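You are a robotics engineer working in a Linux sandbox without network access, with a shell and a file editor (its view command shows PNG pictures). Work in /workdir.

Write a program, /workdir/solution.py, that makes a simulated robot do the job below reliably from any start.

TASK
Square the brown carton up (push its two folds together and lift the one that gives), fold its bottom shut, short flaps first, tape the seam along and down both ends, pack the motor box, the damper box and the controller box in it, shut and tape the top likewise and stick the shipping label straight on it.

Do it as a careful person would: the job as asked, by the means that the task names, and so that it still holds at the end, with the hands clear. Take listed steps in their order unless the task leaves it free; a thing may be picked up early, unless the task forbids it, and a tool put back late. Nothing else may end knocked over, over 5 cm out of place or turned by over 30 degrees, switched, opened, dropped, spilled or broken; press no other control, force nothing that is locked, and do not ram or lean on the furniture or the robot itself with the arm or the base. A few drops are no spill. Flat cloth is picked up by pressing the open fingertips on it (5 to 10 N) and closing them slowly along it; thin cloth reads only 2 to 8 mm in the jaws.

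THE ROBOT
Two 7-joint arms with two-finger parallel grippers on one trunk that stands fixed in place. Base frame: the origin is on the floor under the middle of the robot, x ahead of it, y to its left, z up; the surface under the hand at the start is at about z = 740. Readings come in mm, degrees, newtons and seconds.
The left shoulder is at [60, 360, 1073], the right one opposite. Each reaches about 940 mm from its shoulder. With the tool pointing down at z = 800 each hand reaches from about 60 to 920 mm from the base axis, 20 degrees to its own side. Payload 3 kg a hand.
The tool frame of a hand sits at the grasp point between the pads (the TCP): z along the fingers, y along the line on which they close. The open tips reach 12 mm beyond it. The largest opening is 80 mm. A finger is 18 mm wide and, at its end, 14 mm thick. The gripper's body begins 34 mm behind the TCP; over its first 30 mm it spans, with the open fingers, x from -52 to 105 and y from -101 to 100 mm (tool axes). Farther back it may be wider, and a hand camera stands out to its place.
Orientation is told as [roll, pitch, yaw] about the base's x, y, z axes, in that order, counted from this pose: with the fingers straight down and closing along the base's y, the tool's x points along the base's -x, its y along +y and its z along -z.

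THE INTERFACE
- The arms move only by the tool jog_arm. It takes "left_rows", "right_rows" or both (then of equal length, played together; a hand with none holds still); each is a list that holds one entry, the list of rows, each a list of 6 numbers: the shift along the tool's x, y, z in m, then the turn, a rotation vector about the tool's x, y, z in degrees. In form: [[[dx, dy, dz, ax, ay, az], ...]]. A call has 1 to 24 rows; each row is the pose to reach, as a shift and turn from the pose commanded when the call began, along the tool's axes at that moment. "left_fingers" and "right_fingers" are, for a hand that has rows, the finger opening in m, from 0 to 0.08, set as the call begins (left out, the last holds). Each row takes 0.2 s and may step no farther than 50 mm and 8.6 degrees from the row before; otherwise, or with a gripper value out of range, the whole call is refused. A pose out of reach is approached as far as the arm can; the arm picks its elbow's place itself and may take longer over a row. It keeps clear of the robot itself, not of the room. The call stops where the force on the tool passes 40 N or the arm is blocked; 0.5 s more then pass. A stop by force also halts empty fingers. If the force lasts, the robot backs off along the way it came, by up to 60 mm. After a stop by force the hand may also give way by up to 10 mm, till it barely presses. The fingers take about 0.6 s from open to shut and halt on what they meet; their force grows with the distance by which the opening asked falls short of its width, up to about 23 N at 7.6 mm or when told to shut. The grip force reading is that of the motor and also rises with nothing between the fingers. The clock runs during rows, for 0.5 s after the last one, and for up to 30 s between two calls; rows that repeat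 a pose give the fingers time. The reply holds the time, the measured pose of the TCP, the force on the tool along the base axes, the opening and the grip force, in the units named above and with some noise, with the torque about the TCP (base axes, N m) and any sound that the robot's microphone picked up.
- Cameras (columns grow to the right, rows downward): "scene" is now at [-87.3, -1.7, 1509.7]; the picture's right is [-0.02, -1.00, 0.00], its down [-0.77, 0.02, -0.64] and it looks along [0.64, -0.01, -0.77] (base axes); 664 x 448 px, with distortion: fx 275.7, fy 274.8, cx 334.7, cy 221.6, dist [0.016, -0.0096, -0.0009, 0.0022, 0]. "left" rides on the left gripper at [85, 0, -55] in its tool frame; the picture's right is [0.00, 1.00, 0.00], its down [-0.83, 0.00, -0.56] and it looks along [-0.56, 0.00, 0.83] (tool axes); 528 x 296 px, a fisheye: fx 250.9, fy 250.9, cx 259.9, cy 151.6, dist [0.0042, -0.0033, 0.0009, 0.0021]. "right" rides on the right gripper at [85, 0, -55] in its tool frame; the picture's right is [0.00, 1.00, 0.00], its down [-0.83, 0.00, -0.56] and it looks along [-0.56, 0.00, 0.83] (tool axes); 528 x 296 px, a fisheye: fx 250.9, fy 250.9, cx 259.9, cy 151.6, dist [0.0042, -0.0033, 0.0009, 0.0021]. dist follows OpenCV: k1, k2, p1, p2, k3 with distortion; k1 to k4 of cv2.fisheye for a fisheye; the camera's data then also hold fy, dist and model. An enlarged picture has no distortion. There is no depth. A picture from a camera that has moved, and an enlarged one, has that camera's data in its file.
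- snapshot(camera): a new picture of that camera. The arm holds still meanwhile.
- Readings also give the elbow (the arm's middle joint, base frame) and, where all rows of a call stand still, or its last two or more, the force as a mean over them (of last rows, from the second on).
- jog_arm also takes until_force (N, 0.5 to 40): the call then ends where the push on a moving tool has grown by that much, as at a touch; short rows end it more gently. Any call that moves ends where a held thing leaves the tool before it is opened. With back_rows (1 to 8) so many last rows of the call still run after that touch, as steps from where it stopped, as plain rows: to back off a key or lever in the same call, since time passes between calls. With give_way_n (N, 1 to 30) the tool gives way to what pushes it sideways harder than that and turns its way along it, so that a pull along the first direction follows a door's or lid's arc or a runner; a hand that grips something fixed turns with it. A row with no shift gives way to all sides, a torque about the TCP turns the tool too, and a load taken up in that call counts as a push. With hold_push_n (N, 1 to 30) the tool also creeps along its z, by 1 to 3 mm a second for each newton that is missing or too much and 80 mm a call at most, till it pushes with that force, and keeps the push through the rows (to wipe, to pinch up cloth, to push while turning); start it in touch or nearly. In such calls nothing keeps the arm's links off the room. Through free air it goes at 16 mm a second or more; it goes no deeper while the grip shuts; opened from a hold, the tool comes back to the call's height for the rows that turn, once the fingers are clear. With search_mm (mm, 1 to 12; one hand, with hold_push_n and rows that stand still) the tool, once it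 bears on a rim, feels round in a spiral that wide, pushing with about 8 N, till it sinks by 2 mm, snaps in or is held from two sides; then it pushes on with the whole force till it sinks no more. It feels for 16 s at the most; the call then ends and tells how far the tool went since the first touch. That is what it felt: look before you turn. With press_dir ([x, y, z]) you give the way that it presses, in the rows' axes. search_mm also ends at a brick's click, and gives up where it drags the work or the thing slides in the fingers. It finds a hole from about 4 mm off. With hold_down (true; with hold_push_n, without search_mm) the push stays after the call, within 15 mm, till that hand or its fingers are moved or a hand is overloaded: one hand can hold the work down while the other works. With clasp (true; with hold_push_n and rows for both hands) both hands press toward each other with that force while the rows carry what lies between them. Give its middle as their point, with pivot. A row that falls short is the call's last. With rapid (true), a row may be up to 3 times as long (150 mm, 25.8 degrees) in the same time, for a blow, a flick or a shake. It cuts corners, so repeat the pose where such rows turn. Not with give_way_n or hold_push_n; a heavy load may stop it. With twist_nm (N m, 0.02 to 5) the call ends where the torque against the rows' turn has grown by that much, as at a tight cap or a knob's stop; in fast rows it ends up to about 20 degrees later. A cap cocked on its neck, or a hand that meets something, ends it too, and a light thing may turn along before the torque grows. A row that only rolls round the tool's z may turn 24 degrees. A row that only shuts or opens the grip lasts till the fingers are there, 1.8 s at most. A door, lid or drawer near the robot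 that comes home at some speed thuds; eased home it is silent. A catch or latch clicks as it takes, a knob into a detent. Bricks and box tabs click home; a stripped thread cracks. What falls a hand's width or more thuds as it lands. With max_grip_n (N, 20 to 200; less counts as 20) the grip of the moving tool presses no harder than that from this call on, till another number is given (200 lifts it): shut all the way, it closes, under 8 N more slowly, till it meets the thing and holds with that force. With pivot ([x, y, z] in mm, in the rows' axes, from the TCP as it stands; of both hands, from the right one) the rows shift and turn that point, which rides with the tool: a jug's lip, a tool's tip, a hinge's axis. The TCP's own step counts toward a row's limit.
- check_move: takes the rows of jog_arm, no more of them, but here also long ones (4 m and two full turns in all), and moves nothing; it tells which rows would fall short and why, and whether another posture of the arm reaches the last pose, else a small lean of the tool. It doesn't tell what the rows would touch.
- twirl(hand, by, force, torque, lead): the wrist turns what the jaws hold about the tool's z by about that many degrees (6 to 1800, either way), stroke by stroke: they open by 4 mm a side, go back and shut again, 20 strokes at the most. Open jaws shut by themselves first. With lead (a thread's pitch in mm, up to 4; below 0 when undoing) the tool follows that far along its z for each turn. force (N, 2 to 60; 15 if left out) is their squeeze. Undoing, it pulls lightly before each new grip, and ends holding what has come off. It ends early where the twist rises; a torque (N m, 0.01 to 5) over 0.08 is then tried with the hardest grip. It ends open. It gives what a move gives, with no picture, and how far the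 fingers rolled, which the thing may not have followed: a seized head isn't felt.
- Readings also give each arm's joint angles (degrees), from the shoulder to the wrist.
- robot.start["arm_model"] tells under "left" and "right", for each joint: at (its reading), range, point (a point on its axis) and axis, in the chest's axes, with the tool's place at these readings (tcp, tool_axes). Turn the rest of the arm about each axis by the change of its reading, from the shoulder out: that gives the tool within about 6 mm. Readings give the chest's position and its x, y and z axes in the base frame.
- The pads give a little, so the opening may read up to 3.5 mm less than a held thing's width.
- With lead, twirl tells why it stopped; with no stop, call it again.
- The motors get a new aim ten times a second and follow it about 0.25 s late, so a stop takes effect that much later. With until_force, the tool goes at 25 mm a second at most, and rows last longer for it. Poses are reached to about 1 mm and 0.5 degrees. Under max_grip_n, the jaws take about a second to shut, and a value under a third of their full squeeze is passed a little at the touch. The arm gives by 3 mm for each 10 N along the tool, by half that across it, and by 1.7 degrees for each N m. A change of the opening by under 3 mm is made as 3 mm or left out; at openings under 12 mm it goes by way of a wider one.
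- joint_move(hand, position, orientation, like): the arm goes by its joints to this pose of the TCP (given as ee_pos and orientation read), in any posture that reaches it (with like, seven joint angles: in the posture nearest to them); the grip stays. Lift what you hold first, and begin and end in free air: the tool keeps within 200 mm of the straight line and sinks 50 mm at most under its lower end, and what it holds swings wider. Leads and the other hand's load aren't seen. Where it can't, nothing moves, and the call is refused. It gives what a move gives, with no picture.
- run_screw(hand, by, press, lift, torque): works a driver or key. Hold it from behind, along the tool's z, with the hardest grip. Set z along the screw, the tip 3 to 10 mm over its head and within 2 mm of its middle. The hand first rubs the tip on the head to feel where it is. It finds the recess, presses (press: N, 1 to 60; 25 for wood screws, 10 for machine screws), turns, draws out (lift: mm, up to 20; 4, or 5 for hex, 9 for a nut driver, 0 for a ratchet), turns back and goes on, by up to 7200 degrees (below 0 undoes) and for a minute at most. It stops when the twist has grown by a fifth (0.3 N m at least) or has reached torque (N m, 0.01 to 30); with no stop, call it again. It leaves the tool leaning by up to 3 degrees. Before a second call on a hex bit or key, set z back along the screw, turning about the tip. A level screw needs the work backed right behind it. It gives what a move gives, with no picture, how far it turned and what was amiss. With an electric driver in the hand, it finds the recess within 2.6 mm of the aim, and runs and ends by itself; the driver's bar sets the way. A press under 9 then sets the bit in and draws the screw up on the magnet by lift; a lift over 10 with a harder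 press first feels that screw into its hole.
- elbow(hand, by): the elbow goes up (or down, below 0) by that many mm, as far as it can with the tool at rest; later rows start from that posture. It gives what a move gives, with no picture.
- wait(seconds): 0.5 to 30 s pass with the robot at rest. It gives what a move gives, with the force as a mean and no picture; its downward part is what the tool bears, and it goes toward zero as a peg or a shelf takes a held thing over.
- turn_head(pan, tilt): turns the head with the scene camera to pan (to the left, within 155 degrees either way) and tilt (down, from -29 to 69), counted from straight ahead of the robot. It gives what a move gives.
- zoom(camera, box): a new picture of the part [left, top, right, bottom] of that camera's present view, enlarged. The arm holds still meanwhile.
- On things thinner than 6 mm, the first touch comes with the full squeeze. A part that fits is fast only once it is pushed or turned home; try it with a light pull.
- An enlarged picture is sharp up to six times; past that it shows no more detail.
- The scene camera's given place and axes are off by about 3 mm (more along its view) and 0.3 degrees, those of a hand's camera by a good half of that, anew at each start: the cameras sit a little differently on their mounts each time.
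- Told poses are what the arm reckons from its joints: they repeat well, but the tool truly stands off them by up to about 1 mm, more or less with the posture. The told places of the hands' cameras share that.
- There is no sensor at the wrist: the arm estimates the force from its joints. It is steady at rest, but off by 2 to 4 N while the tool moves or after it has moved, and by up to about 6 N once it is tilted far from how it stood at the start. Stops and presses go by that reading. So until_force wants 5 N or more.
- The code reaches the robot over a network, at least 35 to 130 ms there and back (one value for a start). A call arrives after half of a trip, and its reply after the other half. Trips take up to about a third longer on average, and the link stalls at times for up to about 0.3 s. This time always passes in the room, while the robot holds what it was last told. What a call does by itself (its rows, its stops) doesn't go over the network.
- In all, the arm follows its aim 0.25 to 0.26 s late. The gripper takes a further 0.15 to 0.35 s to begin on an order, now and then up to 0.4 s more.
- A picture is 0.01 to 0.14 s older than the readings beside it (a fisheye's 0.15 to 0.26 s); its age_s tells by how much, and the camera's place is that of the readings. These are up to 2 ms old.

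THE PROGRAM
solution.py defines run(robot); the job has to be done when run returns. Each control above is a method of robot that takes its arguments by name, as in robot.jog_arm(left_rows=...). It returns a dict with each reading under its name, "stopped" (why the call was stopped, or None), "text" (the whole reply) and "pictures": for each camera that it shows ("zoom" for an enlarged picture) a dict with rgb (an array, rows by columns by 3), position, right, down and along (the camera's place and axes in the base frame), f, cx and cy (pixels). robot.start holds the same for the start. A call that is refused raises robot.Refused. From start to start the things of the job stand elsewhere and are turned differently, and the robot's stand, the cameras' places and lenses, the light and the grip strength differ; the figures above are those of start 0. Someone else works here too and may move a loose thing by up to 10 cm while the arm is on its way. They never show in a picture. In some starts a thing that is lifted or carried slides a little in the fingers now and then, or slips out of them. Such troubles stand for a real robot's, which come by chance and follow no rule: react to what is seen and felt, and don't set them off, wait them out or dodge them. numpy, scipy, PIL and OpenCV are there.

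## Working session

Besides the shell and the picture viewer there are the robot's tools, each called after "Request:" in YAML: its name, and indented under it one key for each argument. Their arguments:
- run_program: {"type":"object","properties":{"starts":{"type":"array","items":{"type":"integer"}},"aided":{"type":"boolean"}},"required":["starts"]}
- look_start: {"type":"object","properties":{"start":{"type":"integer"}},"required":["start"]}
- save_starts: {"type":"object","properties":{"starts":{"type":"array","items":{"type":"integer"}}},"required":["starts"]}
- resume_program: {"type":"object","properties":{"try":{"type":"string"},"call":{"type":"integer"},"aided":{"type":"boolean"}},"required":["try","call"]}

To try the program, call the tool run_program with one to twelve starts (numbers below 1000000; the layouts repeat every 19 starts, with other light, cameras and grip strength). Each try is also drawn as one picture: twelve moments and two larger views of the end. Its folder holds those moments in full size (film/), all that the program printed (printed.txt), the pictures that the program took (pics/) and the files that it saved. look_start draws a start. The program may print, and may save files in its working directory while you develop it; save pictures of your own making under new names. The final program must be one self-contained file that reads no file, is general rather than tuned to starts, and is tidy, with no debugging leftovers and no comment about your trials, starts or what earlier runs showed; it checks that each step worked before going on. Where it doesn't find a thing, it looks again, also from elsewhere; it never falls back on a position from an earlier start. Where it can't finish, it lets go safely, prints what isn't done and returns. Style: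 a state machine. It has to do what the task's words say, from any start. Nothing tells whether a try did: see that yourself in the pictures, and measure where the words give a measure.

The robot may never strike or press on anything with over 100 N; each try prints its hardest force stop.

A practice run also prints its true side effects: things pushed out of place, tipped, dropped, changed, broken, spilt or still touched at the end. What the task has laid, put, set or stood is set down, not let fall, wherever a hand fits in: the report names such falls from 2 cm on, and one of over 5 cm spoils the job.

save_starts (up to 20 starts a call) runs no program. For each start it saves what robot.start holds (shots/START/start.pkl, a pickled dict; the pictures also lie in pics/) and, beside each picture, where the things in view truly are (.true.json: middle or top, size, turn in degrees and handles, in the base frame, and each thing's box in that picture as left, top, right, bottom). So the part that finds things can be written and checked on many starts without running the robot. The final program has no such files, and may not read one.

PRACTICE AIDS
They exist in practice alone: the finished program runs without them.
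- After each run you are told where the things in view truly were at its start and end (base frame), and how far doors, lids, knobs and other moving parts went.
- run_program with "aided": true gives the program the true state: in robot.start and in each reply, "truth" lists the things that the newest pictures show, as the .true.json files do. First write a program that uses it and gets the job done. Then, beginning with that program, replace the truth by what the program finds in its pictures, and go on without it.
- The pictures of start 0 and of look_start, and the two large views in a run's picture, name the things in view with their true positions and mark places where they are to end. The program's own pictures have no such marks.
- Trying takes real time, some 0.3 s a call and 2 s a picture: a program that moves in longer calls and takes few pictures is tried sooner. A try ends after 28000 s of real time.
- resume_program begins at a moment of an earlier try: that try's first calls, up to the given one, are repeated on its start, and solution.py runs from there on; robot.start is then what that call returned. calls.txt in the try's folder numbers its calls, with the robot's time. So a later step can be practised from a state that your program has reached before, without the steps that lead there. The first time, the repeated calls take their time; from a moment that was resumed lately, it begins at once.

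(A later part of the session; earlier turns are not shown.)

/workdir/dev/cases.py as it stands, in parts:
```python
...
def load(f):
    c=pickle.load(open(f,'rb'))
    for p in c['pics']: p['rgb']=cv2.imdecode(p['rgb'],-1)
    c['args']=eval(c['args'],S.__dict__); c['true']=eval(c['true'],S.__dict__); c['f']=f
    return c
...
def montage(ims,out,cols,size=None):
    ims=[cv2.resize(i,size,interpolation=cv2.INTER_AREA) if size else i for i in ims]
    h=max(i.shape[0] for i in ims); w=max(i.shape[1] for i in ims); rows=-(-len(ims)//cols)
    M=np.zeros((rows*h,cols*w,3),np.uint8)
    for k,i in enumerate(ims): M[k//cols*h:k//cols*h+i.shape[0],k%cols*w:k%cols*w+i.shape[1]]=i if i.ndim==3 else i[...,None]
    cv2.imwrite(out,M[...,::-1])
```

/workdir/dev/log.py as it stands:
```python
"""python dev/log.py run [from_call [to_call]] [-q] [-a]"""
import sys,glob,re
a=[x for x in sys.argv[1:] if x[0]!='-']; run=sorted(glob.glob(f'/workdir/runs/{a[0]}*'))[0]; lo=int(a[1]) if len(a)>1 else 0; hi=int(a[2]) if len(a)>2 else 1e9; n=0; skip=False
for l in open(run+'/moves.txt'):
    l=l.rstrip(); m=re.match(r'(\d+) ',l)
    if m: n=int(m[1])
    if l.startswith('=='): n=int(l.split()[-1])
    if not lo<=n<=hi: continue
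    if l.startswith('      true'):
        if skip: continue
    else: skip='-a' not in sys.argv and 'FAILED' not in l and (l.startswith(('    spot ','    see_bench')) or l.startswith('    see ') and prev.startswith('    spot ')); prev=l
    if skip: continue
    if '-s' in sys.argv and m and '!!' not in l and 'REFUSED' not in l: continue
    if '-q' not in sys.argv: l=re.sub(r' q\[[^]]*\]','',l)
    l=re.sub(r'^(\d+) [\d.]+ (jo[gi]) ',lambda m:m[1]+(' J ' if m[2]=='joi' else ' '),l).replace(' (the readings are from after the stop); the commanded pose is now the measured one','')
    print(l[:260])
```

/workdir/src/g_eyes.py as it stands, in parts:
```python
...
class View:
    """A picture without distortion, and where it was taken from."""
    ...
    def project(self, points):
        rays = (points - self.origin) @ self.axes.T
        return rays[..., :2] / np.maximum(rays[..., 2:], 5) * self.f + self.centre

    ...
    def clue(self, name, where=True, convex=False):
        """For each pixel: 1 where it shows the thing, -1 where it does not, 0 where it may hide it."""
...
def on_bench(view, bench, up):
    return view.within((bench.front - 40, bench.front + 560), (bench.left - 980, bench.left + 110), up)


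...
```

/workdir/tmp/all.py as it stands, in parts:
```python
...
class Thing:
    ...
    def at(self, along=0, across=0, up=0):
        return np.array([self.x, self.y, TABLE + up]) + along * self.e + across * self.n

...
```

```bash
cd /workdir && sed -n 401,740p src/h_job.py
```

```text
        if start < 8:
            self.break_folds()
        else:
            arms.move("right", *raising((start, -14, -4), (start, 2, -4)), step=5)
        keys = [(shear, 120 / shear) for shear in (20, 32, 45, 60, 70, 76) if shear > (start if start > 8 else 40)]
        if keys:
            arms.glide(left=[backing_pose(carton, shear) for shear, _ in keys], right=raising(*keys), step=7)
        arms.press("right", 22, *[arms.aim["right"]] * 20)
        self.outcome = replace(carton, shear=85)
        arms.move("left", *[backing_pose(carton, *key) for key in ((90, 12, 20), (90, 60, 110), (45, 190, 260))])
        for force, shears in ((22, (max(start, 76), 84, 92, 100)), (10, (100, 105, 110, 115, 120, 125))):
            poses = raising(*[(shear,) for shear in shears])
            arms.press("right", force, *[shifted(pose, arms.aim["right"][0] - poses[0][0]) for pose in poses], step=7)
        arms.move("right", *raising((135,)), step=4)
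        self.robot.wait(seconds=8)
        arms.move("right", *raising((120, 0, 4), (105, 0, 6), (90, -3, 8), (80, -8, 25)), step=8)
        self.rise("right")
        self.look_at_carton()

    def break_folds(self):
        """Squeeze the flat carton and lift its right fold; the push eases if the walls part."""
        arms, carton = self.arms, self.carton

        def push(*keys, step):
            arms.move("right", *[raising_pose(carton, *key) for key in keys], step=step)
            return arms.force("right") @ carton.e

        for up in (0, -1.5, 1.5):
            if push((2, -14, up), (2, 22, up), step=4) > 12:
                if push((6, 22, up), (10, 19, up), (15, 15), (20, 11), (30, 8), step=6) < 16:
                    return
                push((15, 15), (2, 15, up), step=8)
            push((2, -14, up), step=6)
        raise Trouble("neither fold gives")

    def stand_carton(self):
        """Lift the squared carton by a flap and stand it bottom up."""
        arms, carton, site = self.arms, self.carton, self.folding_site
        way = choose_tipping(carton, site, self.obstacles())
        arms.rest("right")
        self.approach("left", lifting_pose(carton, 60), lifting_pose(carton))
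        arms.move("left", lifting_pose(carton, 60), grip=36)
        arms.move("left", lifting_pose(carton), step=12, mode=WARY)
        self.pinch()
        self.outcome = replace(site, shear=carton.shear)
        arms.move("left", *way[:-1], step=18, swing=5)
        arms.move("left", way[-1], step=4)
        self.unpinch()
        self.look_at_carton()

    def pinch(self):
        if not 0.8 < self.arms.grip("left", 0) < 8:
            raise Trouble("the flap is not in the hand")

    def unpinch(self):
        self.arms.grip("left", 30)
        self.arms.shift("left", -45 * self.arms.aim["left"][1][:, 2], step=15)
        self.rise("left")

    def turn_carton(self, site):
        """Slide the open carton to a site by its left flap."""
        carton = self.carton
        self.outcome = goal = carton.toward(site, 1)
        self.arms.rest("right")
        self.approach("left", pinching_pose(carton, 50))
        self.arms.move("left", pinching_pose(carton, 50), grip=44)
        self.arms.move("left", pinching_pose(carton), step=12, mode=WARY)
        self.pinch()
        self.arms.move("left", *[pinching_pose(carton.toward(goal, share)) for share in np.linspace(0, 1, 6)[1:]],
                       step=8, swing=3)
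        self.unpinch()
        self.look_at_carton()

    def turn_for_short_flaps(self):
        self.turn_carton(self.folding_site)

    def turn_for_long_flaps(self):
        self.turn_carton(self.taping_site)

    def fold_short_flaps(self):
        """Fold both short flaps well past flat, so that they stay down. They jam on a long flap that leans in."""
        arms, carton = self.arms, self.carton
        self.approach_both(short_flap_pose, (0, 110, 15, 25), (60, 60))
        arms.move_both(short_flap_pose, carton, (0, 110, 15, 25), grip=80, step=25)
        arms.move_both(short_flap_pose, carton, (0, 60, 15, 15), step=10, mode=WARY)
        self.jammed = True
        arms.move_both(short_flap_pose, carton, (0, 60), (20, 60), (40, 60), step=5, mode=WARY)
        self.jammed = False
        arms.move_both(short_flap_pose, carton, (60, 60), (80, 60), (90, 57, 20), (100, 52, 25), (105, 40, 20),
                       (115, 32), (135, 30, 10), (150, 30, 8), (161, 30, 5), step=5.5)
        self.robot.wait(seconds=4)
        self.carton = replace(carton, near=86, far=86)
        arms.move_both(short_flap_pose, carton, (135, 30, 10), (120, 30), (90, 30), (45, 45), (0, 80, 15, 20), step=10)
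        self.rise(*HANDS)
        self.look_at_carton()

    def swing_long_flaps(self, goal, rest):
        """Push both long flaps in to an angle, from which they spring back to another."""
        arms, carton = self.arms, self.carton
        start = min(carton.left, carton.right, 0) - 22
        self.outcome = replace(carton, left=rest, right=rest)
        self.approach_both(long_flap_pose, (start, 105), (goal,))
        arms.move_both(long_flap_pose, carton, (start, 105), grip=60, step=20)
        arms.move_both(long_flap_pose, carton, (start,), step=10, mode=WARY)
        arms.move_both(long_flap_pose, carton, *[(angle,) for angle in np.linspace(start, goal, 9)[1:]], step=5.5)
        self.robot.wait(seconds=3)
        back = rest - 15
        arms.move_both(long_flap_pose, carton, *[(angle,) for angle in np.linspace(goal, back, 4)[1:]],
                       (back - 10, 100), step=10)
        self.rise(*HANDS)
        self.look_at_carton()

    def fold_long_flaps(self):
        self.swing_long_flaps(86, 50)

    def raise_flaps(self):
        self.swing_long_flaps(6, -7)

    def tape(self):
        """Tape the upper seam, unless it is seen to be taped."""
        if not self.is_taped():
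            self.use_gun()
            self.look_at_carton()
            if not self.is_taped():
                raise Trouble("the tape has gaps")
        if self.carton.stance == UPRIGHT:
            self.carton = replace(self.carton, left=90, right=90, sealed=True)
        self.done.add("tape the top" if self.carton.stance == UPRIGHT else "tape the bottom")

    def is_taped(self):
        carton = self.carton
        if min(carton.left, carton.right) < 72:
            return False
        far_end = carton.at(LONG / 2, 0, carton.rim - 20)
        self.arms.rest("left")
        self.view("right", far_end, 260, [carton.yaw - aside for aside in (30, 45, 60)], pulls=[0])
        back = self.eyes.close_up("right", far_end, 110)
        self.arms.rest("right")
        return see_tape([self.eyes.close_up("scene", carton.at(up=carton.rim), 170), *self.views, back], carton)

    def use_gun(self):
        """Hold the long flaps down, fetch the gun, lay the tape and put the gun back."""
        arms, carton = self.arms, self.carton
        gun = self.look_down_at("right", GUN, gun_grip(self.found(GUN), lean=0))
        self.approach("left", seam_holding_pose(carton, 70), seam_holding_pose(carton, 0))
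        arms.move("left", seam_holding_pose(carton, 75), grip=78)
        arms.move("left", seam_holding_pose(carton, -4), step=6)
        grip = self.take_gun(gun)
        self.put_back = lambda: self.lay_gun(gun)
        beside = shifted(taping_pose(carton, 560 - carton.x, 45), -130 * carton.n)
        arms.move("right", shifted(grip, 70 * Z), shifted(grip, 190 * Z + min(0, 560 - grip[0][0]) * X), beside,
                  taping_pose(carton, 150, 35), step=25, swing=5)
        self.lay_tape()
        arms.move("left", side_holding_pose(carton, 30), side_holding_pose(carton, 120, 60), step=20)
        self.put_back = None
        self.lay_gun(gun)
        self.rise(*HANDS)

    def take_gun(self, gun):
        """A finger first pushes the gun a little by its roll, so that it is held at just the right place."""
        arms, pushed = self.arms, gun.moved(6 * gun.e)
        arms.move("right", shifted(gun_grip(gun, 14, 15), 45 * Z), grip=46)
        arms.move("right", gun_grip(gun, 14, 15), step=10, mode=WARY)
        arms.grip("right", 28)
        arms.move("right", gun_grip(pushed, 0, 15), gun_grip(pushed), step=3, swing=2)
        if not 17 < arms.grip("right", 0) < 27:
            raise Trouble("the tape gun is not in the hand")
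        return gun_grip(pushed)

    def lay_tape(self):
        """Run the roller up the far end, along the seam and down the near end."""
        arms, carton, handle, longer = self.arms, self.carton, self.arms.width("right"), 0

        def roll(*keys, **how):
            """Take the roller through some places; tell whether tape was heard to come off the roll."""
            arms.heard.clear()
            arms.move("right", *[taping_pose(carton, *key, longer=longer) for key in keys], **how)
            if arms.width("right") > handle + 3:
                raise Trouble("the tape gun has twisted in the hand")
            return arms.heard["rip"]

        def press_on(end, heights, tilt):
            """The jaws can keep up little force across the handle, so press afresh at each height of an end wall."""
            along = 114
            for up in heights:
                while not roll((end * 127, up + 3, tilt), *[(end * along, up, tilt)] * 2, step=4):
                    along -= 3
                    if along < 105:
                        return False
            return True

        roll((137, 0), (137, -45), step=20)
        if not press_on(1, (-48, -27, -6), 0):
            raise Trouble("the tape does not take")
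        self.outcome = replace(carton, left=90, right=90, near=90, far=90)
        roll((117, 8), (115, 15), (102, 15), step=3)
        longer = arms.bear_down("right", 9) + 7
        if longer < -6:
            raise Trouble("the roller has missed the carton's top")
        roll((55, 8), step=5)
        arms.move("left", seam_holding_pose(carton, 30), side_holding_pose(carton, 60, 56),
                  side_holding_pose(carton, 20), grip=60)
        arms.move("left", side_holding_pose(carton, -5), step=4)
        roll((0, 6.5, 24), (-70, 3.5, 50), (-112, 3.5, 50), step=6, swing=3)
        roll((-124, 6.5, 55), (-131, 0, 62), (-131, -8, 70), step=3, swing=3)
        press_on(-1, (-10, -29, -48), 70)
        roll((-135, -46, 70), (-160, -20, 45), (-170, 60, 25), step=8)

    def lay_gun(self, gun):
        grip = gun_grip(gun)
        self.arms.shift("right", 60 * Z, step=20)
        self.arms.move("right", shifted(grip, 220 * Z), shifted(grip, 30 * Z), step=30, swing=5)
        self.arms.lower("right", shifted(grip, Z / 2))
        self.arms.grip("right", 50)
        self.arms.shift("right", -50 * grip[1][:, 2], step=20)

    def roll_over(self):
        """Clasp the carton and roll it a quarter turn away, twice, so that it stands on its bottom."""
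        arms, carton = self.arms, self.carton
        site = rolled_site(self.taping_site, ON_END if carton.stance == BOTTOM_UP else UPRIGHT)
        goal, flaps = carton.toward(site, 1), 90 if site.stance == ON_END else 0

        def rolling(start, hand, roll, *key):
            return clasping_pose(start.toward(goal, min(1, roll / 45)), hand, roll, *key)

        self.approach_both(rolling, (0, 0, 50), (0, 0, 0))
        arms.move_both(rolling, carton, (0, 100, 50), (0, 0, 15), grip=50 if carton.stance == BOTTOM_UP else 70)
        arms.move_both(rolling, carton, (0, 0, -4), step=4)
        self.outcome = replace(site, left=flaps, right=flaps, near=flaps, far=flaps)
        arms.move_both(rolling, carton, *[(roll, 10, -4) for roll in range(0, 91, 10)], step=10, swing=4)
        arms.move_both(rolling, carton, (90, -0.5, -4), (90, -0.5, 12), step=3.5)
        arms.move_both(rolling, carton, (90, 20, 50))
        self.rise(*HANDS)
        self.look_at_carton()

    def spread_flaps(self):
        """Bend the long flaps outward, to make room for the hand."""
        arms, carton = self.arms, self.carton
        start = -np.clip(max(carton.left, carton.right), 0, 20)
        self.outcome, self.jammed = replace(carton, left=-39, right=-39), False
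        self.approach_both(spreading_pose, (start, 110, 14), (40, 58))
        arms.move_both(spreading_pose, carton, (start, 110, 14), grip=60, step=20)
        arms.move_both(spreading_pose, carton, (start, 60, 14), step=10, mode=WARY)
        arms.move_both(spreading_pose, carton, (20, 60), (40, 58), (60, 55), (80, 55), step=6)
        arms.move_both(spreading_pose, carton, (50, 58), (20, 62), (10, 100, 5), step=15)
        self.rise(*HANDS)
        self.look_at_carton()

    def pack(self):
        """Put the next box into the carton, unless it is seen to be there. First move it if there is no room for the hand."""
        name = self.loose_boxes()[0]
        if not see_packed(name, self.views, self.carton):
            box, rating = packing_grip(name, self.found(name), self.carton, self.obstacles(name))
            if rating < (20 if self.tries < 4 else 3):
                return self.park([name], self.working_room())
            self.put_in(name, box)
            self.look_at_carton()
            if not see_packed(name, self.views, self.carton):
                raise Trouble(f"the {name} is not in the carton")
        self.things.pop(name, None)
        self.done.add(f"pack the {name}")

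    def put_in(self, name, box):
        arms, carton, berth = self.arms, self.carton, BERTHS[name]
        arms.rest("left")
        grip = self.take_box("right", name, box, berth.hold)
        way = packing_way(name, self.things[name], carton)
        over, goal = way[-1], box_grip(packed_box(carton, name), *berth.hold)
        aside = shifted(goal, berth.sidestep * carton.n)
        way_in = [shifted(over, -60 * Z), shifted(aside, 70 * Z)]
        self.put_back = lambda: arms.move("right", way[0], grip, step=15)
        arms.move("right", *way, step=30)
        self.put_back = None
        arms.raise_elbow("right")
        arms.move("right", *way_in, step=15)
        arms.move("right", shifted(aside, 35 * Z), shifted(goal, 20 * Z), goal, step=6)
        self.release_box("right", box)
        arms.move("right", *way_in[::-1], over, step=14)
        self.rise("right")

    def lay_label(self):
        """Peel the label off its feeder, lay one end down and let go once the left hand presses on that."""
        arms, carton = self.arms, self.carton
        pinch = choose_pinch(self.found(LABEL), self.obstacles(LABEL) + [carton])
        target = stuck_label(carton)
        arms.rest("left")
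        label = self.look_down_at("right", LABEL, peeling_pose(self.things[LABEL], pinch, 48, 4))

        def peeling(*keys):
            return [peeling_pose(label, pinch, *key) for key in keys]

        def laying(*keys):
            return [laying_pose(target, pinch, *key) for key in keys]

        def dabbing(*keys):
            return [dabbing_pose(target, *key) for key in keys]

        arms.move("right", *peeling((90, 20)), grip=36)
        arms.move("right", *peeling((75, 3), (40, 3), (19 + 31 * cos(pinch.pitch), 31 * sin(pinch.pitch))), step=6)
        arms.grip("right", 0)
        arms.move("right", *peeling((38, 45), (45, 80), (70, 130)), step=8)
        self.rise("right")
        arms.travel("right", laying((61, 190), (100, 220)), *laying((88, 42)))
        self.approach("left", *dabbing((-170, 150, 60), (-42, 0, 0)))
        arms.move("left", *dabbing((-130, 80, 50)), grip=16)
        arms.move("right", *laying((58, 108)), step=15)
        arms.move("right", *laying((58, 88), (70, 66), (88, 42)), step=4)
        arms.move("left", *dabbing((-60, 10, 20), (-42, 0, 10)), step=15)
        arms.move("left", *dabbing((-42, 0, -3)), step=3)
        arms.grip("right", 30)
        arms.move("right", *laying((112, 38), (135, 45)), step=4)
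        arms.shift("right", 60 * Z, 120 * Z - 220 * target.n - 80 * target.e)
        arms.move("left", *dabbing((-42, 0, 12)), step=4)
        self.rise("left")
        self.look_at_carton()

    def rub_label(self):
        """Press the label on all over."""
        arms, label = self.arms, see_label(self.views, self.carton)
        arms.rest("right")
        self.approach("left", dabbing_pose(label, -40, 0, 0))
        arms.move("left", dabbing_pose(label, -40, 0, 25), grip=0)
        for along in (-40, 0, 40):
            arms.move("left", *[dabbing_pose(label, along, across, up)
                                for across in (0, 26, -26) for up in (12, 3, 0, -2.5, -2.5, 12)], step=15)
        self.rise("left")
        self.look_at_carton()
        label = see_label(self.views, self.carton)
        if label is None:
            raise Trouble("the label has come off")
        if abs(label.yaw - self.carton.yaw) > 5:
            print("The label is askew.")
        self.done.add("stick the label on")


def run(robot):
    job = Job(robot)
    job.run(job.survey)
```

```bash
cd /workdir && cat dev/dryall.sh && cat dev/dry2.py | head -120 && cat dev/patch.py && cat dev/x_hold.py && cat dev/ed.py
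```

```text
export OMP_NUM_THREADS=1; cd /workdir; python dev/dry2.py >/dev/null
(timeout 560 python dev/dry2.py 0 1 2 3 4 5 6 7 8 9 > tmp/d0.txt 2>&1 & sleep 2; timeout 560 python dev/dry2.py 10 11 12 13 14 15 16 17 18 > tmp/d1.txt 2>&1; wait); cat tmp/d0.txt tmp/d1.txt | grep -v "right clear -[12] tape gun\|ratings\|calls" | sed 's/B(//g; s/== start \([0-9]*\).*/== \1/; s/array//g' | cut -c1-200 > tmp/d.txt
"""dry run of src with a fake robot:  python dev/dry2.py starts..."""
import warnings; warnings.simplefilter('ignore')
import sys,glob,pickle,time,traceback,numpy as np
sys.path[:0]=['/workdir/dev','/workdir/tmp']
import ik,lays
src=''.join(open(f).read() for f in sorted(glob.glob('/workdir/src/*.py')))
open('/workdir/tmp/all.py','w').write(src)
import importlib; S=importlib.import_module('all')
pt=open('/workdir/dev/patch.py').read(); exec(pt[pt.index('def true_carton'):pt.index('def keep')],S.__dict__)
Rot=S.Rotation
np.set_printoptions(suppress=True, precision=1, legacy='1.25')
V='-v' in sys.argv
class Fake:
    class Refused(Exception): pass
    def __init__(s,start):
        s.start=pickle.load(open(f'/workdir/shots/{start}/start.pkl','rb')); s.n=0; s.rows=0; s.q={}; s.job=None; s.said=set()
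        s.P={h:(np.array(s.start[h+'_ee_pos']),Rot.from_euler('xyz',s.start[h+'_orientation'],degrees=True).as_matrix()@S.FINGERS_DOWN) for h in S.HANDS}; s.w={'left':80,'right':80}
    def rd(s):
        r={'clock':0,'stopped':None,'text':'clock\nheard: rip, snap','truth':[],'pictures':s.start['pictures']}
        fr={f.f_code.co_name:f for f,_ in traceback.walk_stack(None)}; F=[0,0,0]
        if 'break_folds' in fr: F=list(14*s.job.carton.e)
        for h,(p,R) in s.P.items():
            r.update({h+'_ee_pos':list(p),h+'_orientation':list(Rot.from_matrix(R@S.FINGERS_DOWN).as_euler('xyz',degrees=True)),h+'_wrist_force':F,h+'_grip_width':s.w[h]})
        return r
    def where(s):
        fr=[f for f in traceback.extract_stack() if f.name in S.Job.__dict__]; return ' '.join(f'{f.name}:{f.lineno}' for f in (fr[:1]+fr[1:][-1:]))
    def say(s,t):
        if (s.where(),t[:8]) not in s.said: print('   ',s.where(),t); s.said.add((s.where(),t[:8]))
    def jog_arm(s,**k):
        s.n+=1; QS={}
        for h in S.HANDS:
            if h+'_rows' not in k: QS[h]=[ik.best(h,*s.P[h])[1]]*24; continue
            p,R=s.P[h]; ms=[]; cl=[]
            if h+'_fingers' in k:
                s.w[h]=k[h+'_fingers']*1000
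                if s.w[h]==0:
                    fr={f.f_code.co_name:f for f,_ in traceback.walk_stack(None)}
                    s.w[h]=fr['take_box'].f_locals['box'].width if 'take_box' in fr else 3 if 'pinch' in fr else 22 if 'take_gun' in fr else 0
            rows=k[h+'_rows'][0]; s.rows+=len(rows)
            for i,r in enumerate(rows):
                q=p+R@np.array(r[:3])*1000; Q=R@Rot.from_rotvec(np.radians(r[3:])).as_matrix()
                if i%2==0 or i==len(rows)-1:
                    ms.append(ik.best(h,q,Q)); pts=S.hand_points((q,Q),s.w[h])
                    cl.append(min((S.clearance(pts,[t]),n) for n,t in list(s.job.things.items())+[('bench',s.job.bench)]) if s.job.bench else (99,''))
            QS[h]=[m[1] for m in ms]; s.P[h]=(q,Q); i=int(np.argmin([m[0] for m in ms]))
            if ms[i][0]<8: s.say(f'{h} margin {ms[i][0]:.0f} row {i+1}/{len(ms)} {ms[i][1]} sw {ms[i][2]}')
            w=s.where()
            if min(cl)[0]<6 and not any(x in w for x in('take_box','carry','release_box','park','pack','put_in','lay_gun','nudge','label','reach_for')) and not(('tape' in w or 'gun' in w) and min(cl)[1]==S.GUN and h=='right'): s.say(f'{h} clear {min(cl)[0]:.0f} {min(cl)[1]}')
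        G=[(ik.gap(a,c),i) for i,(a,c) in enumerate(zip(QS['left'],QS['right'])) if a and c]
        if G and min(G)[0][0]<20 and min(G)[0][1] not in('H1H2','BT'): s.say(f'gap {min(G)}')
        return s.rd()
    def joint_move(s,hand,position,orientation,like=None):
        s.n+=1; s.P[hand]=(np.array(position),Rot.from_euler('xyz',orientation,degrees=True).as_matrix()@S.FINGERS_DOWN)
        Q={h:ik.best(h,*s.P[h]) for h in S.HANDS}
        if Q[hand][0]<8: s.say(f'{hand} JM margin {Q[hand]} {s.P[hand][0]}')
        elif all(q[1] for q in Q.values()):
            g=ik.gap(Q['left'][1],Q['right'][1])
            if g[0]<40 and g[1]!='BT': s.say(f'JM gap {g} '+str([s.P[h][0].round() for h in S.HANDS]))
        return s.rd()
    def elbow(s,**k): s.n+=1; s.packed=True; return s.rd()
    def wait(s,**k): s.n+=1; return s.rd()
    def zoom(s,**k): s.n+=1; return {'pictures':{'zoom':s.start['pictures']['scene']}}
import json,os
def truth(n):
    T=lays.T(n)
    f=f'/workdir/tmp/truth{n%19}.json'
    if os.path.exists(f):
        for k,t in json.load(open(f)).items(): T.setdefault(k,t)
    for t in T.values(): t['n']=0
    return T
if __name__=='__main__':
  for n in [int(a) for a in sys.argv[1:] if a[0]!='-']:
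    D=eval(open('/workdir/tmp/layouts.txt').read(),S.__dict__)[n]; print('== start',n,'front',round(D['bench'].front),'left',round(D['bench'].left),'leaf',round(D['bench'].leaflet.x),'gun',S.brief(D['things'][S.GUN]),'lab',S.brief(D['things'][S.LABEL]))
    R=Fake(n); job=S.Job(R); R.job=job; S.Eyes.close_up=lambda *a:None
    S.see_bench=lambda p:D['bench']; S.spot=lambda nm,p,b:job.things.get(nm) or D['things'][nm]; S.see=lambda nm,p,e:e
    S.see_tape=lambda *a:True; S.see_packed=lambda *a:R.packed; S.see_label=lambda v,c:S.stuck_label(c) if nm in('lay_label','rub_label') else None; S.spot_carton=lambda p,b,g:g[0] if g[0].x else D['carton']; S.see_carton=lambda p,e:e[0]
    state=job.survey
    def carry(name,hand,box,hold,spot,f=job.carry): print(f'    {nm} carry {name[:3]} {hand[0]} {hold} {box.x:.0f},{box.y:.0f},{box.yaw:.0f} -> {spot.x:.0f},{spot.y:.0f},{spot.yaw:.0f}'); f(name,hand,box,hold,spot)
    def nudge(name,room,f=job.nudge): b=job.things[name]; r=f(name,room); print('    nudge',name,(job.things[name].at()-b.at()).round()); return r
    cp=S.__dict__.setdefault('cp0',S.choose_pinch)
    def pin(*a): r=cp(*a); return r
    S.choose_pinch=pin
    job.carry=carry; job.nudge=nudge
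    try:
      for i in range(40):
        job.tries=1+sum(1 for _ in ()) if i==0 else (job.tries+1 if state.__name__==nm and len(job.done)==nd else 1); nd=len(job.done)
        R.packed=False; t=time.process_time(); nm=state.__name__; before=dict(job.things); state(); state=job.next_state()
        if V: print(nm,R.n,R.rows,f'{time.process_time()-t:.1f}s')
        if nm=='survey': print('   ',S.brief(job.carton),'->',*[S.brief(x)[:22] for x in(job.squaring_site,job.folding_site,job.taping_site)],f'{time.process_time()-t:.1f}s', 'ratings',[round(f(x).rating(job.obstacles(*S.BOX_SIZES))) for f,x in((S.squaring_plan,job.squaring_site),(S.folding_plan,job.folding_site),(S.working_plan,job.taping_site))])
        if nm=='slide_carton': print('    slide',S.brief(job.carton))
        if time.process_time()-t>15: print('    slow',nm,round(time.process_time()-t))
        if not state or (nm=='square' and '-s' in sys.argv): break
    except (S.Trouble,KeyError) as e: print('   TROUBLE',nm,repr(e))
    print('    calls',R.n,'rows',R.rows)
# ---- development aid (not part of the final program)
import json, pickle, traceback, time, sys
from PIL import Image
np.set_printoptions(suppress=True, precision=1, legacy='1.25')
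class Spy:
    def __init__(s, robot):
        s.robot=robot; s.Refused=robot.Refused; s.n=RESUME[0] if RESUME else 0; s.truth={}; s.log=open('moves.txt','w'); s.peak=0
        s.start=dict(robot.start)
        if RESUME:
            if 'left_ee_pos' not in s.start: s.start=dict(s.wait(seconds=0.5))
            s.start['pictures']={c:s.snapshot(camera=c)['pictures'][c] for c in('scene','left','right')}
        s.take(s.start)
    def take(s,r):
        for t in r.get('truth',[]): s.truth[t['name']]=dict(t,n=s.n)
    def __getattr__(s,name):
        def call(**k):
            s.n+=1
            fr=[f for f in traceback.extract_stack() if f.name in Job.__dict__ and f.name!='run' or f.name=='<module>'][-9:]; fr=[fr[0]]+[f for f in fr if f.name!='<module>']; where=' '.join(f'{f.name}:{f.lineno}' for f in fr[1:][:1]+fr[2:][-1:])
            try: r=getattr(s.robot,name)(**k)
            except s.Refused as e:
                s.log.write(f'{s.n} {name} {where} REFUSED {e}\n'); s.log.flush(); raise
            s.take(r)
            for p in r.get('pictures',{}).values(): p['truth']=r.get('truth'); p['n']=s.n; p['camera_name']=k.get('camera')
            if 'left_ee_pos' in r:
                hs=[h for h in HANDS if h+'_rows' in k or k.get('hand')==h]
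                ex=[l for l in r['text'].split('\n') if l and not l.startswith(('clock','left_','right_','chest','head','left joints','right joints','stops so far'))]
                s.log.write(f"{s.n} {r['clock']} {name[:3]} {where} "+' '.join(f"| {h[0]} {np.round(r[h+'_ee_pos']).astype(int).tolist()} F{np.round(r[h+'_wrist_force']).astype(int).tolist()} w{r[h+'_grip_width']:.0f} q{np.round(r[h+'_joint angles']).astype(int).tolist()}".replace(', ',',') for h in hs)+(' !! '+' / '.join(ex) if ex else '')+'\n'); s.log.flush()
                if any('reach' in l for l in ex): print('   reach',s.n,where,ex[0][:170])
            return r
        return call
def true_carton(T,guess):
    c=T['brown carton']; w=T['brown carton back wall']; now=lambda k,d: T[k]['now'] if k in T and T[k]['n']>=c['n']-2 else d
    f=np.array(c['centre']); b=np.array(w['centre']); shear=180-w['now']
    if c['tilt']<45: return Carton(f[0],f[1],c['yaw'],LYING,shear)
    m=(f+b)/2; st=UPRIGHT if m[2]<820 else ON_END if m[2]<861 else BOTTOM_UP
    ref=guess.yaw if guess and guess.stance!=LYING else -20
    if st==ON_END: yaw=ref+wrap(c['yaw']-90-ref,180); m=m-37*heading(yaw)
    else: yaw=ref+wrap(c['yaw']-ref,180)
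    if st==ON_END: return Carton(m[0],m[1],yaw,st,90,90,90,90,90)
    end='top' if st==UPRIGHT else 'bottom'; g=guess if guess and guess.stance==st else Carton(0,0,0,st)
    near,far=('right','left') if st==UPRIGHT else('left','right')
    return Carton(m[0],m[1],yaw,st,shear if st==BOTTOM_UP else 180-shear,now(f'brown carton back {end} flap',g.left),now(f'brown carton front {end} flap',g.right),now(f'brown carton {near} {end} flap',g.near),now(f'brown carton {far} {end} flap',g.far))
def true_thing(T,name,guess=None):
    if name==GUN: t=T['red tape gun']; return Gun(*t['centre'][:2],t['yaw'])
    if name==LABEL: t=T['shipping label']; return Label(*t['centre'][:2],t['yaw']+270,t['centre'][2]-TABLE)
    t=T[name]; yaw=t['yaw']+(90 if name=='damper box' else 0)
    if guess: yaw=guess.yaw+wrap(yaw-guess.yaw,90 if name=='motor box' else 180)
    return Block(*t['centre'][:2],yaw,*BOX_SIZES[name])
def true_bench(T):
    o=np.array(T['landing cloth']['centre'][:2])-[495,389] if 'landing cloth' in T else np.array([50,-50]); o=np.round(o/50)*50
    t=T.get('carton leaflet') or print('   no leaflet') or dict(centre=[o[0]+835,o[1]-120],yaw=-90)
    return Bench(335+o[0],330+o[1],Block(*t['centre'][:2],t['yaw']+90,193,420,265))
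def brief(t):
    return type(t).__name__[0]+'('+' '.join(f'{v:.1f}' if isinstance(v,float) else str(v) for v in t.__dict__.values())+')' if isinstance(t,Thing) else str(t)
def keep(kind,pics,args,true):
    name=f"case_{pics[-1]['n']:03d}_{kind}.pkl"
    pickle.dump(dict(kind=kind,pics=[{k:(cv2.imencode('.png',v)[1] if k=='rgb' else v) for k,v in p.items()} for p in pics],args=repr(args),true=repr(true)),open(name,'wb'))
def instrument(spy):
    G=globals(); init=View.__init__
    def keeping(s,picture,*a,**k): init(s,picture,*a,**k); s.picture=dict(picture,table_tint=s.table_tint,position=s.origin)
    View.__init__=keeping
    def wrapit(fn,true_of=lambda a:None):
        real=G.get(fn)
        if not real: return
        def f(*a):
            isv=lambda x: isinstance(x,View) or isinstance(x,list) and x and isinstance(x[0],View)
            pics=[v.picture for x in a if isv(x) for v in (x if isinstance(x,list) else [x])]; rest=tuple(x for x in a if not isv(x))
            try: true=true_of(a) if spy.truth else None
            except KeyError as e: true=None
            keep(fn+('_'+a[0][:3] if isinstance(a[0],str) else ''),pics,rest,true)
            t0=time.process_time(); err=None
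            try: r=real(*a)
            except Trouble as e: r='FAILED '+str(e); err=e
            spy.log.write(f'    {fn} {a[0] if isinstance(a[0],str) else ""} {brief(r)} {time.process_time()-t0:.1f}s\n'+(f'      true {brief(true)}\n' if true else ''))
            if MODE=='aided' and true and fn in('see','see_carton') and pics[0]['camera_name']!='scene': return true
            if err: raise err
            return r
        G[fn]=f
    T=spy.truth
    fresh=lambda k: T[k]['n']>=spy.n-2 or None
    wrapit('see_bench')
    wrapit('spot',lambda a:true_thing(T,a[0]))
    wrapit('see',lambda a:true_thing(T,a[0],a[2]))
    wrapit('spot_carton',lambda a:true_carton(T,a[2][0]))
    wrapit('see_carton',lambda a:fresh('brown carton') and true_carton(T,a[1][0]))
    for fn in('see_tape','see_packed','see_label','see_held'): wrapit(fn)
FIELDS=('bench','carton','outcome','things','squaring_site','folding_site','taping_site','gun_home','done')
def run(robot):
    spy=Spy(robot); instrument(spy); job=Job(spy); out=open('states.txt','w'); t0=time.time()
    names=[n for n,f in Job.__dict__.items() if callable(f) and n in STATE_NAMES]
    for n in names:
        def w(f=getattr(job,n),n=n):
            out.write(f"{spy.n} {dict({k:getattr(job,k) for k in FIELDS},state=n,err=job.eyes.scene_error.tolist(),aim={h:(a[0].tolist(),a[1].tolist()) for h,a in job.arms.aim.items()})!r}\n"); out.flush()
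            spy.log.write(f'== {n} {spy.n}\n')
            if n in STOP_AT: print('stopping at',n,spy.n); raise SystemExit
            try: return f()
            except (Trouble,spy.Refused): raise
            except Exception: traceback.print_exc(file=sys.stdout); raise
        w.__name__=n; setattr(job,n,w)
    state=job.survey
    if RESUME:
        d=eval(RESUME[1]); state=getattr(job,d.pop('state')); job.arms.aim={h:(np.array(a[0]),np.array(a[1])) for h,a in d.pop('aim').items()}; job.eyes.scene_error=np.array(d.pop('err')); job.__dict__.update(d)
    if MAX_TROUBLE is not None:
        lg=job.let_go; count=[0]
        def let_go():
            count[0]+=1
            if count[0]>MAX_TROUBLE: print('too much trouble',spy.n); raise SystemExit
            return lg()
        job.let_go=let_go
    try: job.run(state)
    except SystemExit: pass
    json.dump(spy.truth,open('truth.json','w'))
    print('calls',spy.n,'real',round(time.time()-t0))
STATE_NAMES='survey clear_table slide_carton square stand_carton turn_for_short_flaps fold_short_flaps turn_for_long_flaps fold_long_flaps tape roll_over spread_flaps pack raise_flaps lay_label rub_label'.split()
STOP_AT=(); MAX_TROUBLE=1

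_glide=Arms.glide; SHUT={}
def glide(s,*a,**k):
    hs=[h for h in HANDS if h in k]
    if k.get('grip') is not None:
        for h in hs: SHUT[h]=k['grip']==0
    _glide(s,*a,**k)
    fr=[f.name for f in traceback.extract_stack()]
    for h in hs:
        if (SHUT.get(h) and not(h=='left' and ('tape' in fr or 'rub_label' in fr or 'lay_label' in fr)) and not {'turn_carton','nudge'}&set(fr)) or 'lay_label' in fr and h=='right' and s.aim[h][0][2]<900:
            s.robot.snapshot(camera=h); p,R=s.pose(h); T=s.robot.truth
            c=[(np.linalg.norm(np.array(t['centre'])-p),n,t) for n,t in T.items() if t['n']==s.robot.n and n in('red tape gun','shipping label',*BOX_SIZES)]
            if c and min(c)[0]<130:
                _,n,t=min(c); s.robot.log.write(f"      held {n[:8]} {(R.T@(np.array(t['centre'])-p)).round().astype(int).tolist()} yaw {t['yaw']} tilt {t['tilt']} c {t['centre']} z {t['foot_top_z']}"+(f" h {(R.T@(np.array(t['handles'][0])-p)).round().astype(int).tolist()}" if 'handles' in t else '')+'\n')
Arms.glide=glide; MAX_TROUBLE=3
def sub(p,a,b):
    s=open(p).read(); assert s.count(a)==1,(p,a,s.count(a)); open(p,'w').write(s.replace(a,b))
def cut(p,a,b,new):
    s=open(p).read(); i=s.index(a); j=s.index(b,i) if b else len(s); open(p,'w').write(s[:i]+new+s[j:])
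A,B,C,D,E,F,G,J=['/workdir/src/'+n+'.py' for n in 'a_geometry b_kinematics c_things d_poses e_arms f_plans g_eyes h_job'.split()]
```

```bash
cd /workdir && ls runs | tail -30; python dev/log.py 086_start58 -q | tail -60 | cut -c1-220
```

```text
083_start64
083_start67
083_start68
083_start69
083_start70
083_start72
083_start74
083_start75
084_start74
085_start68
086_start58
086_start59
086_start62
086_start64
086_start65
086_start66
086_start68
086_start69
086_start70
086_start71
086_start74
086_start75
087_start62
088_start62
089_start62
090_start62
091_start62
092_start62
093_start62
094_start62
236 roll_over:1812 | l [514,-34,833] F[3,1,1] w70 q[22,34,6,126,119,65,16] | r [543,-239,833] F[3,3,-1] w70 q[-9,37,1,120,70,85,22]
237 roll_over:1813 | l [509,4,854] F[0,2,1] w70 q[19,29,4,131,116,67,17] | r [549,-277,854] F[1,2,0] w70 q[-12,35,-1,119,67,89,24]
238 roll_over:1814 rise:1334 | l [509,4,1099] F[0,1,0] w70 q[19,-4,7,136,106,58,47] | r [549,-277,1100] F[2,2,-2] w70 q[-13,6,-1,123,67,100,47]
239 J roll_over:1815 view:1367 | r [478,-285,1156] F[2,1,-3] w70 q[16,-26,-8,133,5,70,-73]
240 J roll_over:1815 view:1367 | l [479,6,1156] F[2,0,1] w70 q[52,-6,-13,115,4,66,-43]
    see_carton  C(506.8 -138.5 6.1 upright 93.8 5.0 6.0 0 0 False) 0.9s
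      true C(504.0 -140.0 7.0 upright 92.5 0.6 1.4 0.1 0.0 False)
== spread_flaps 242
243 J spread_flaps:1822 approach:1318 | l [502,-95,1022] F[0,0,2] w70 q[82,14,-40,116,36,41,-65]
244 J spread_flaps:1822 approach:1318 | r [512,-183,1023] F[0,-1,0] w70 q[-8,-9,23,137,32,53,-102]
245 spread_flaps:1823 | l [502,-94,958] F[1,1,2] w60 q[78,20,-35,118,45,36,-73] | r [512,-182,958] F[-1,0,-1] w60 q[-7,-2,24,140,34,43,-105]
246 spread_flaps:1824 | l [502,-89,908] F[-1,0,2] w60 q[76,25,-32,118,53,33,-80] | r [512,-188,908] F[3,0,0] w60 q[-7,5,23,141,36,36,-109]
247 spread_flaps:1825 | l [493,-10,869] F[1,-4,6] w60 q[70,22,-29,128,61,28,-94] | r [521,-268,868] F[-3,4,3] w60 q[-12,10,19,141,35,34,-120]
248 spread_flaps:1826 | l [498,-57,951] F[1,0,0] w60 q[75,16,-33,124,44,33,-75] | r [516,-220,952] F[2,-1,-2] w60 q[-9,-2,21,141,34,44,-109]
249 spread_flaps:1827 rise:1334 | l [498,-57,1023] F[0,0,0] w60 q[77,8,-36,122,31,39,-65] | r [515,-220,1023] F[2,1,-3] w60 q[-9,-10,19,137,31,54,-105]
250 J spread_flaps:1828 view:1367 | l [481,7,1154] F[2,1,0] w60 q[37,-6,1,114,6,66,-44]
251 J spread_flaps:1828 view:1367 | r [482,-285,1154] F[3,1,-2] w60 q[17,-26,-9,133,4,69,-72]
    see_carton  C(506.0 -137.8 5.4 upright 93.5 -41.0 -41.5 0 0 False) 0.8s
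      true C(503.5 -139.0 6.0 upright 92.5 -38.8 -39.3 0.1 0.0 False)
== pack 253
    see_packed motor box False 0.0s
254 J pack:1837 put_in:1846 | l [390,600,1120] F[2,0,2] w60 q[-19,-27,-15,138,-7,69,-60]
255 J pack:1837 approach:1318 | r [613,-552,1020] F[0,-1,-2] w60 q[-13,11,-15,114,38,62,67]
256 pack:1837 look_down_at:1427 | r [613,-553,934] F[0,0,-2] w80 q[-14,19,-13,117,43,55,60]
    see motor box B(618.7 -547.8 90.0 56 56 50 0) 0.3s
      true B(620.0 -548.0 90.0 56 56 50 0)
258 let_go:2030 let_go:1352 | r [614,-552,933] F[0,0,-2] w80 q[-14,19,-13,117,43,55,60]
259 let_go:2030 rise:1334 | r [613,-552,1019] F[0,0,0] w80 q[-13,11,-15,114,38,62,68]
260 J let_go:2030 let_go:1352 | r [430,-500,1119] F[1,0,0] w80 q[-6,-30,-13,140,-7,69,-60]
== survey 260
    spot_carton  C(509.8 -138.0 6.4 upright 93.5 -41.0 -41.5 0 0 False) 0.3s
      true C(503.5 -139.0 6.0 upright 92.5 -41.0 -39.3 0.1 0 False)
262 J survey:1538 view:1367 | r [484,-284,1153] F[0,0,0] w80 q[18,-25,-9,132,4,70,-72]
263 J survey:1538 view:1367 | l [484,8,1154] F[2,1,0] w60 q[36,-6,2,114,6,65,-44]
    see_carton  C(505.3 -136.5 5.2 upright 93.8 -40.0 -42.5 0 0 False) 0.7s
      true C(503.5 -139.0 6.0 upright 92.5 -38.8 -39.3 0.1 0.0 False)
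== pack 265
    see_packed motor box False 0.0s
266 J pack:1837 put_in:1846 | l [390,600,1120] F[2,1,0] w60 q[-19,-27,-15,138,-7,69,-60]
267 J pack:1837 approach:1318 | r [614,-552,1020] F[1,1,-1] w80 q[-12,11,-16,114,38,63,67]
268 pack:1837 look_down_at:1427 | r [613,-552,933] F[0,2,-2] w80 q[-13,19,-14,117,44,55,59]
    see motor box B(618.7 -547.2 90.5 56 56 50 0) 0.3s
      true B(620.0 -548.0 90.0 56 56 50 0)
270 let_go:2030 let_go:1352 | r [613,-552,933] F[0,2,-1] w80 q[-13,19,-14,117,44,55,59]
271 let_go:2030 rise:1334 | r [613,-552,1019] F[1,0,-1] w80 q[-12,11,-16,114,38,62,67]
272 J let_go:2030 let_go:1352 | r [430,-500,1120] F[0,-1,-2] w80 q[-5,-30,-13,140,-7,69,-60]
== survey 272
    spot_carton  C(508.7 -137.1 7.2 upright 93.8 -40.0 -42.5 0 0 False) 0.3s
      true C(503.5 -139.0 6.0 upright 92.5 -40.0 -39.3 0.1 0 False)
274 J survey:1538 view:1367 | r [483,-283,1154] F[2,-1,-1] w80 q[17,-25,-9,133,4,70,-72]
275 J survey:1538 view:1367 | l [484,8,1154] F[1,-1,1] w60 q[34,-6,4,114,6,65,-44]
    see_carton  C(506.1 -136.4 5.4 upright 93.8 -40.0 -46.5 0 0 False) 0.7s
      true C(503.5 -139.0 6.0 upright 92.5 -38.8 -39.3 0.1 0.0 False)
== pack 277
    see_packed motor box False 0.0s
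278 J pack:1837 put_in:1846 | l [390,601,1120] F[0,-1,1] w60 q[-19,-27,-15,138,-7,69,-60]
279 J pack:1837 approach:1318 | r [613,-552,1019] F[0,0,-1] w80 q[-17,12,-11,112,36,65,64]
280 pack:1837 look_down_at:1427 | r [613,-551,934] F[0,-2,-3] w80 q[-20,19,-7,115,40,57,58]
    see motor box B(619.3 -548.2 89.5 56 56 50 0) 0.3s
      true B(620.0 -548.0 90.0 56 56 50 0)
```

```bash
cd /workdir && grep -n "motor box" runs/086_start58/moves.txt | cut -c1-150 | tail -30; grep -n "motor box" runs/086_start66/moves.txt | cut -c1-150 | tail -20; (bash dev/dryall.sh > /dev/null 2>&1 &) 
```

```text
11:    spot motor box B(474.6 62.5 3.8 56 56 50 0) 0.3s
30:    spot motor box B(481.3 61.8 5.0 56 56 50 0) 0.3s
39:    see motor box B(467.3 61.8 3.0 56 56 50 0) 0.2s
92:    spot motor box B(616.7 -545.3 65.0 56 56 50 0) 0.3s
291:    see_packed motor box False 0.0s
295:    see motor box B(618.7 -547.8 90.0 56 56 50 0) 0.3s
307:    spot motor box B(616.7 -545.2 -25.0 56 56 50 0) 0.2s
318:    see_packed motor box False 0.0s
322:    see motor box B(618.7 -547.2 90.5 56 56 50 0) 0.3s
334:    spot motor box B(615.8 -544.2 -20.0 56 56 50 0) 0.2s
345:    see_packed motor box False 0.0s
349:    see motor box B(619.3 -548.2 89.5 56 56 50 0) 0.3s
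11:    spot motor box B(510.1 65.2 55.0 56 56 50 0) 0.3s
30:    spot motor box B(508.2 65.5 55.0 56 56 50 0) 0.3s
39:    see motor box B(509.7 62.8 58.0 56 56 50 0) 0.3s
87:    spot motor box B(663.0 -536.1 48.8 56 56 50 0) 0.2s
323:    see_packed motor box False 0.0s
327:    see motor box B(667.2 -526.6 89.5 56 56 50 0) 0.4s
339:    spot motor box B(664.1 -534.9 43.8 56 56 50 0) 0.2s
350:    see_packed motor box False 0.0s
354:    see motor box B(666.6 -527.4 90.2 56 56 50 0) 0.3s
366:    spot motor box B(663.1 -536.0 45 56 56 50 0) 0.2s
377:    see_packed motor box False 0.0s
381:    see motor box B(666.6 -527.0 180.5 56 56 50 0) 0.4s
```

```bash
cd /workdir && cat tmp/tv.py dev/cases.py; ls runs/086_start66/case_*spot_mot* runs/086_start58/case_*spot_mot*
```

```text
import sys; sys.path.insert(0,'dev'); import cases
ims=[]
for f in sys.argv[2:]:
    c=cases.load(f)
    ims+=[p['rgb'] for p in c['pics']]
cases.montage(ims,sys.argv[1],3,(520,440))
import pickle,cv2,glob,sys,numpy as np
sys.path[:0]=['/workdir/dev','/workdir/tmp']
src=''.join(open(f).read() for f in sorted(glob.glob('/workdir/src/*.py')))
open('/workdir/tmp/all.py','w').write(src)
import importlib; S=importlib.import_module('all')
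pt=open('/workdir/dev/patch.py').read(); exec(pt[pt.index('def true_carton'):pt.index('def keep')],S.__dict__)
np.set_printoptions(suppress=True, precision=1, legacy='1.25')
def load(f):
    c=pickle.load(open(f,'rb'))
    for p in c['pics']: p['rgb']=cv2.imdecode(p['rgb'],-1)
    c['args']=eval(c['args'],S.__dict__); c['true']=eval(c['true'],S.__dict__); c['f']=f
    return c
def files(pat,runs='*'): return sorted(glob.glob(f'/workdir/runs/{runs}/case_*_{pat}.pkl'))
def montage(ims,out,cols,size=None):
    ims=[cv2.resize(i,size,interpolation=cv2.INTER_AREA) if size else i for i in ims]
    h=max(i.shape[0] for i in ims); w=max(i.shape[1] for i in ims); rows=-(-len(ims)//cols)
    M=np.zeros((rows*h,cols*w,3),np.uint8)
    for k,i in enumerate(ims): M[k//cols*h:k//cols*h+i.shape[0],k%cols*w:k%cols*w+i.shape[1]]=i if i.ndim==3 else i[...,None]
    cv2.imwrite(out,M[...,::-1])
runs/086_start58/case_003_spot_mot.pkl
runs/086_start58/case_010_spot_mot.pkl
runs/086_start58/case_059_spot_mot.pkl
runs/086_start58/case_261_spot_mot.pkl
runs/086_start58/case_273_spot_mot.pkl
runs/086_start66/case_003_spot_mot.pkl
runs/086_start66/case_010_spot_mot.pkl
runs/086_start66/case_049_spot_mot.pkl
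runs/086_start66/case_283_spot_mot.pkl
runs/086_start66/case_295_spot_mot.pkl
```

```bash
cd /workdir && cat > tmp/q1.py <<'E'
import sys; sys.path.insert(0,'dev'); import cases,numpy as np,cv2
S=cases.S; ims=[]
for f in ['runs/086_start66/case_283_spot_mot.pkl','runs/086_start58/case_261_spot_mot.pkl']:
    c=cases.load(f); p=c['pics'][0]; v=S.View(p,p['table_tint']); t=c['true']
    u=v.project(t.at(up=25)).astype(int); cl=v.clue('motor box',S.on_bench(v,c['args'][1],30))
    for im in (p['rgb'],np.dstack([((cl+1)*127).astype(np.uint8)]*3)):
        ims.append(cv2.resize(im[u[1]-60:u[1]+60,u[0]-60:u[0]+60],(400,400),interpolation=cv2.INTER_NEAREST))
cases.montage(ims,'tmp/m.png',4)
E
python tmp/q1.py
```

```text
(no output)
```

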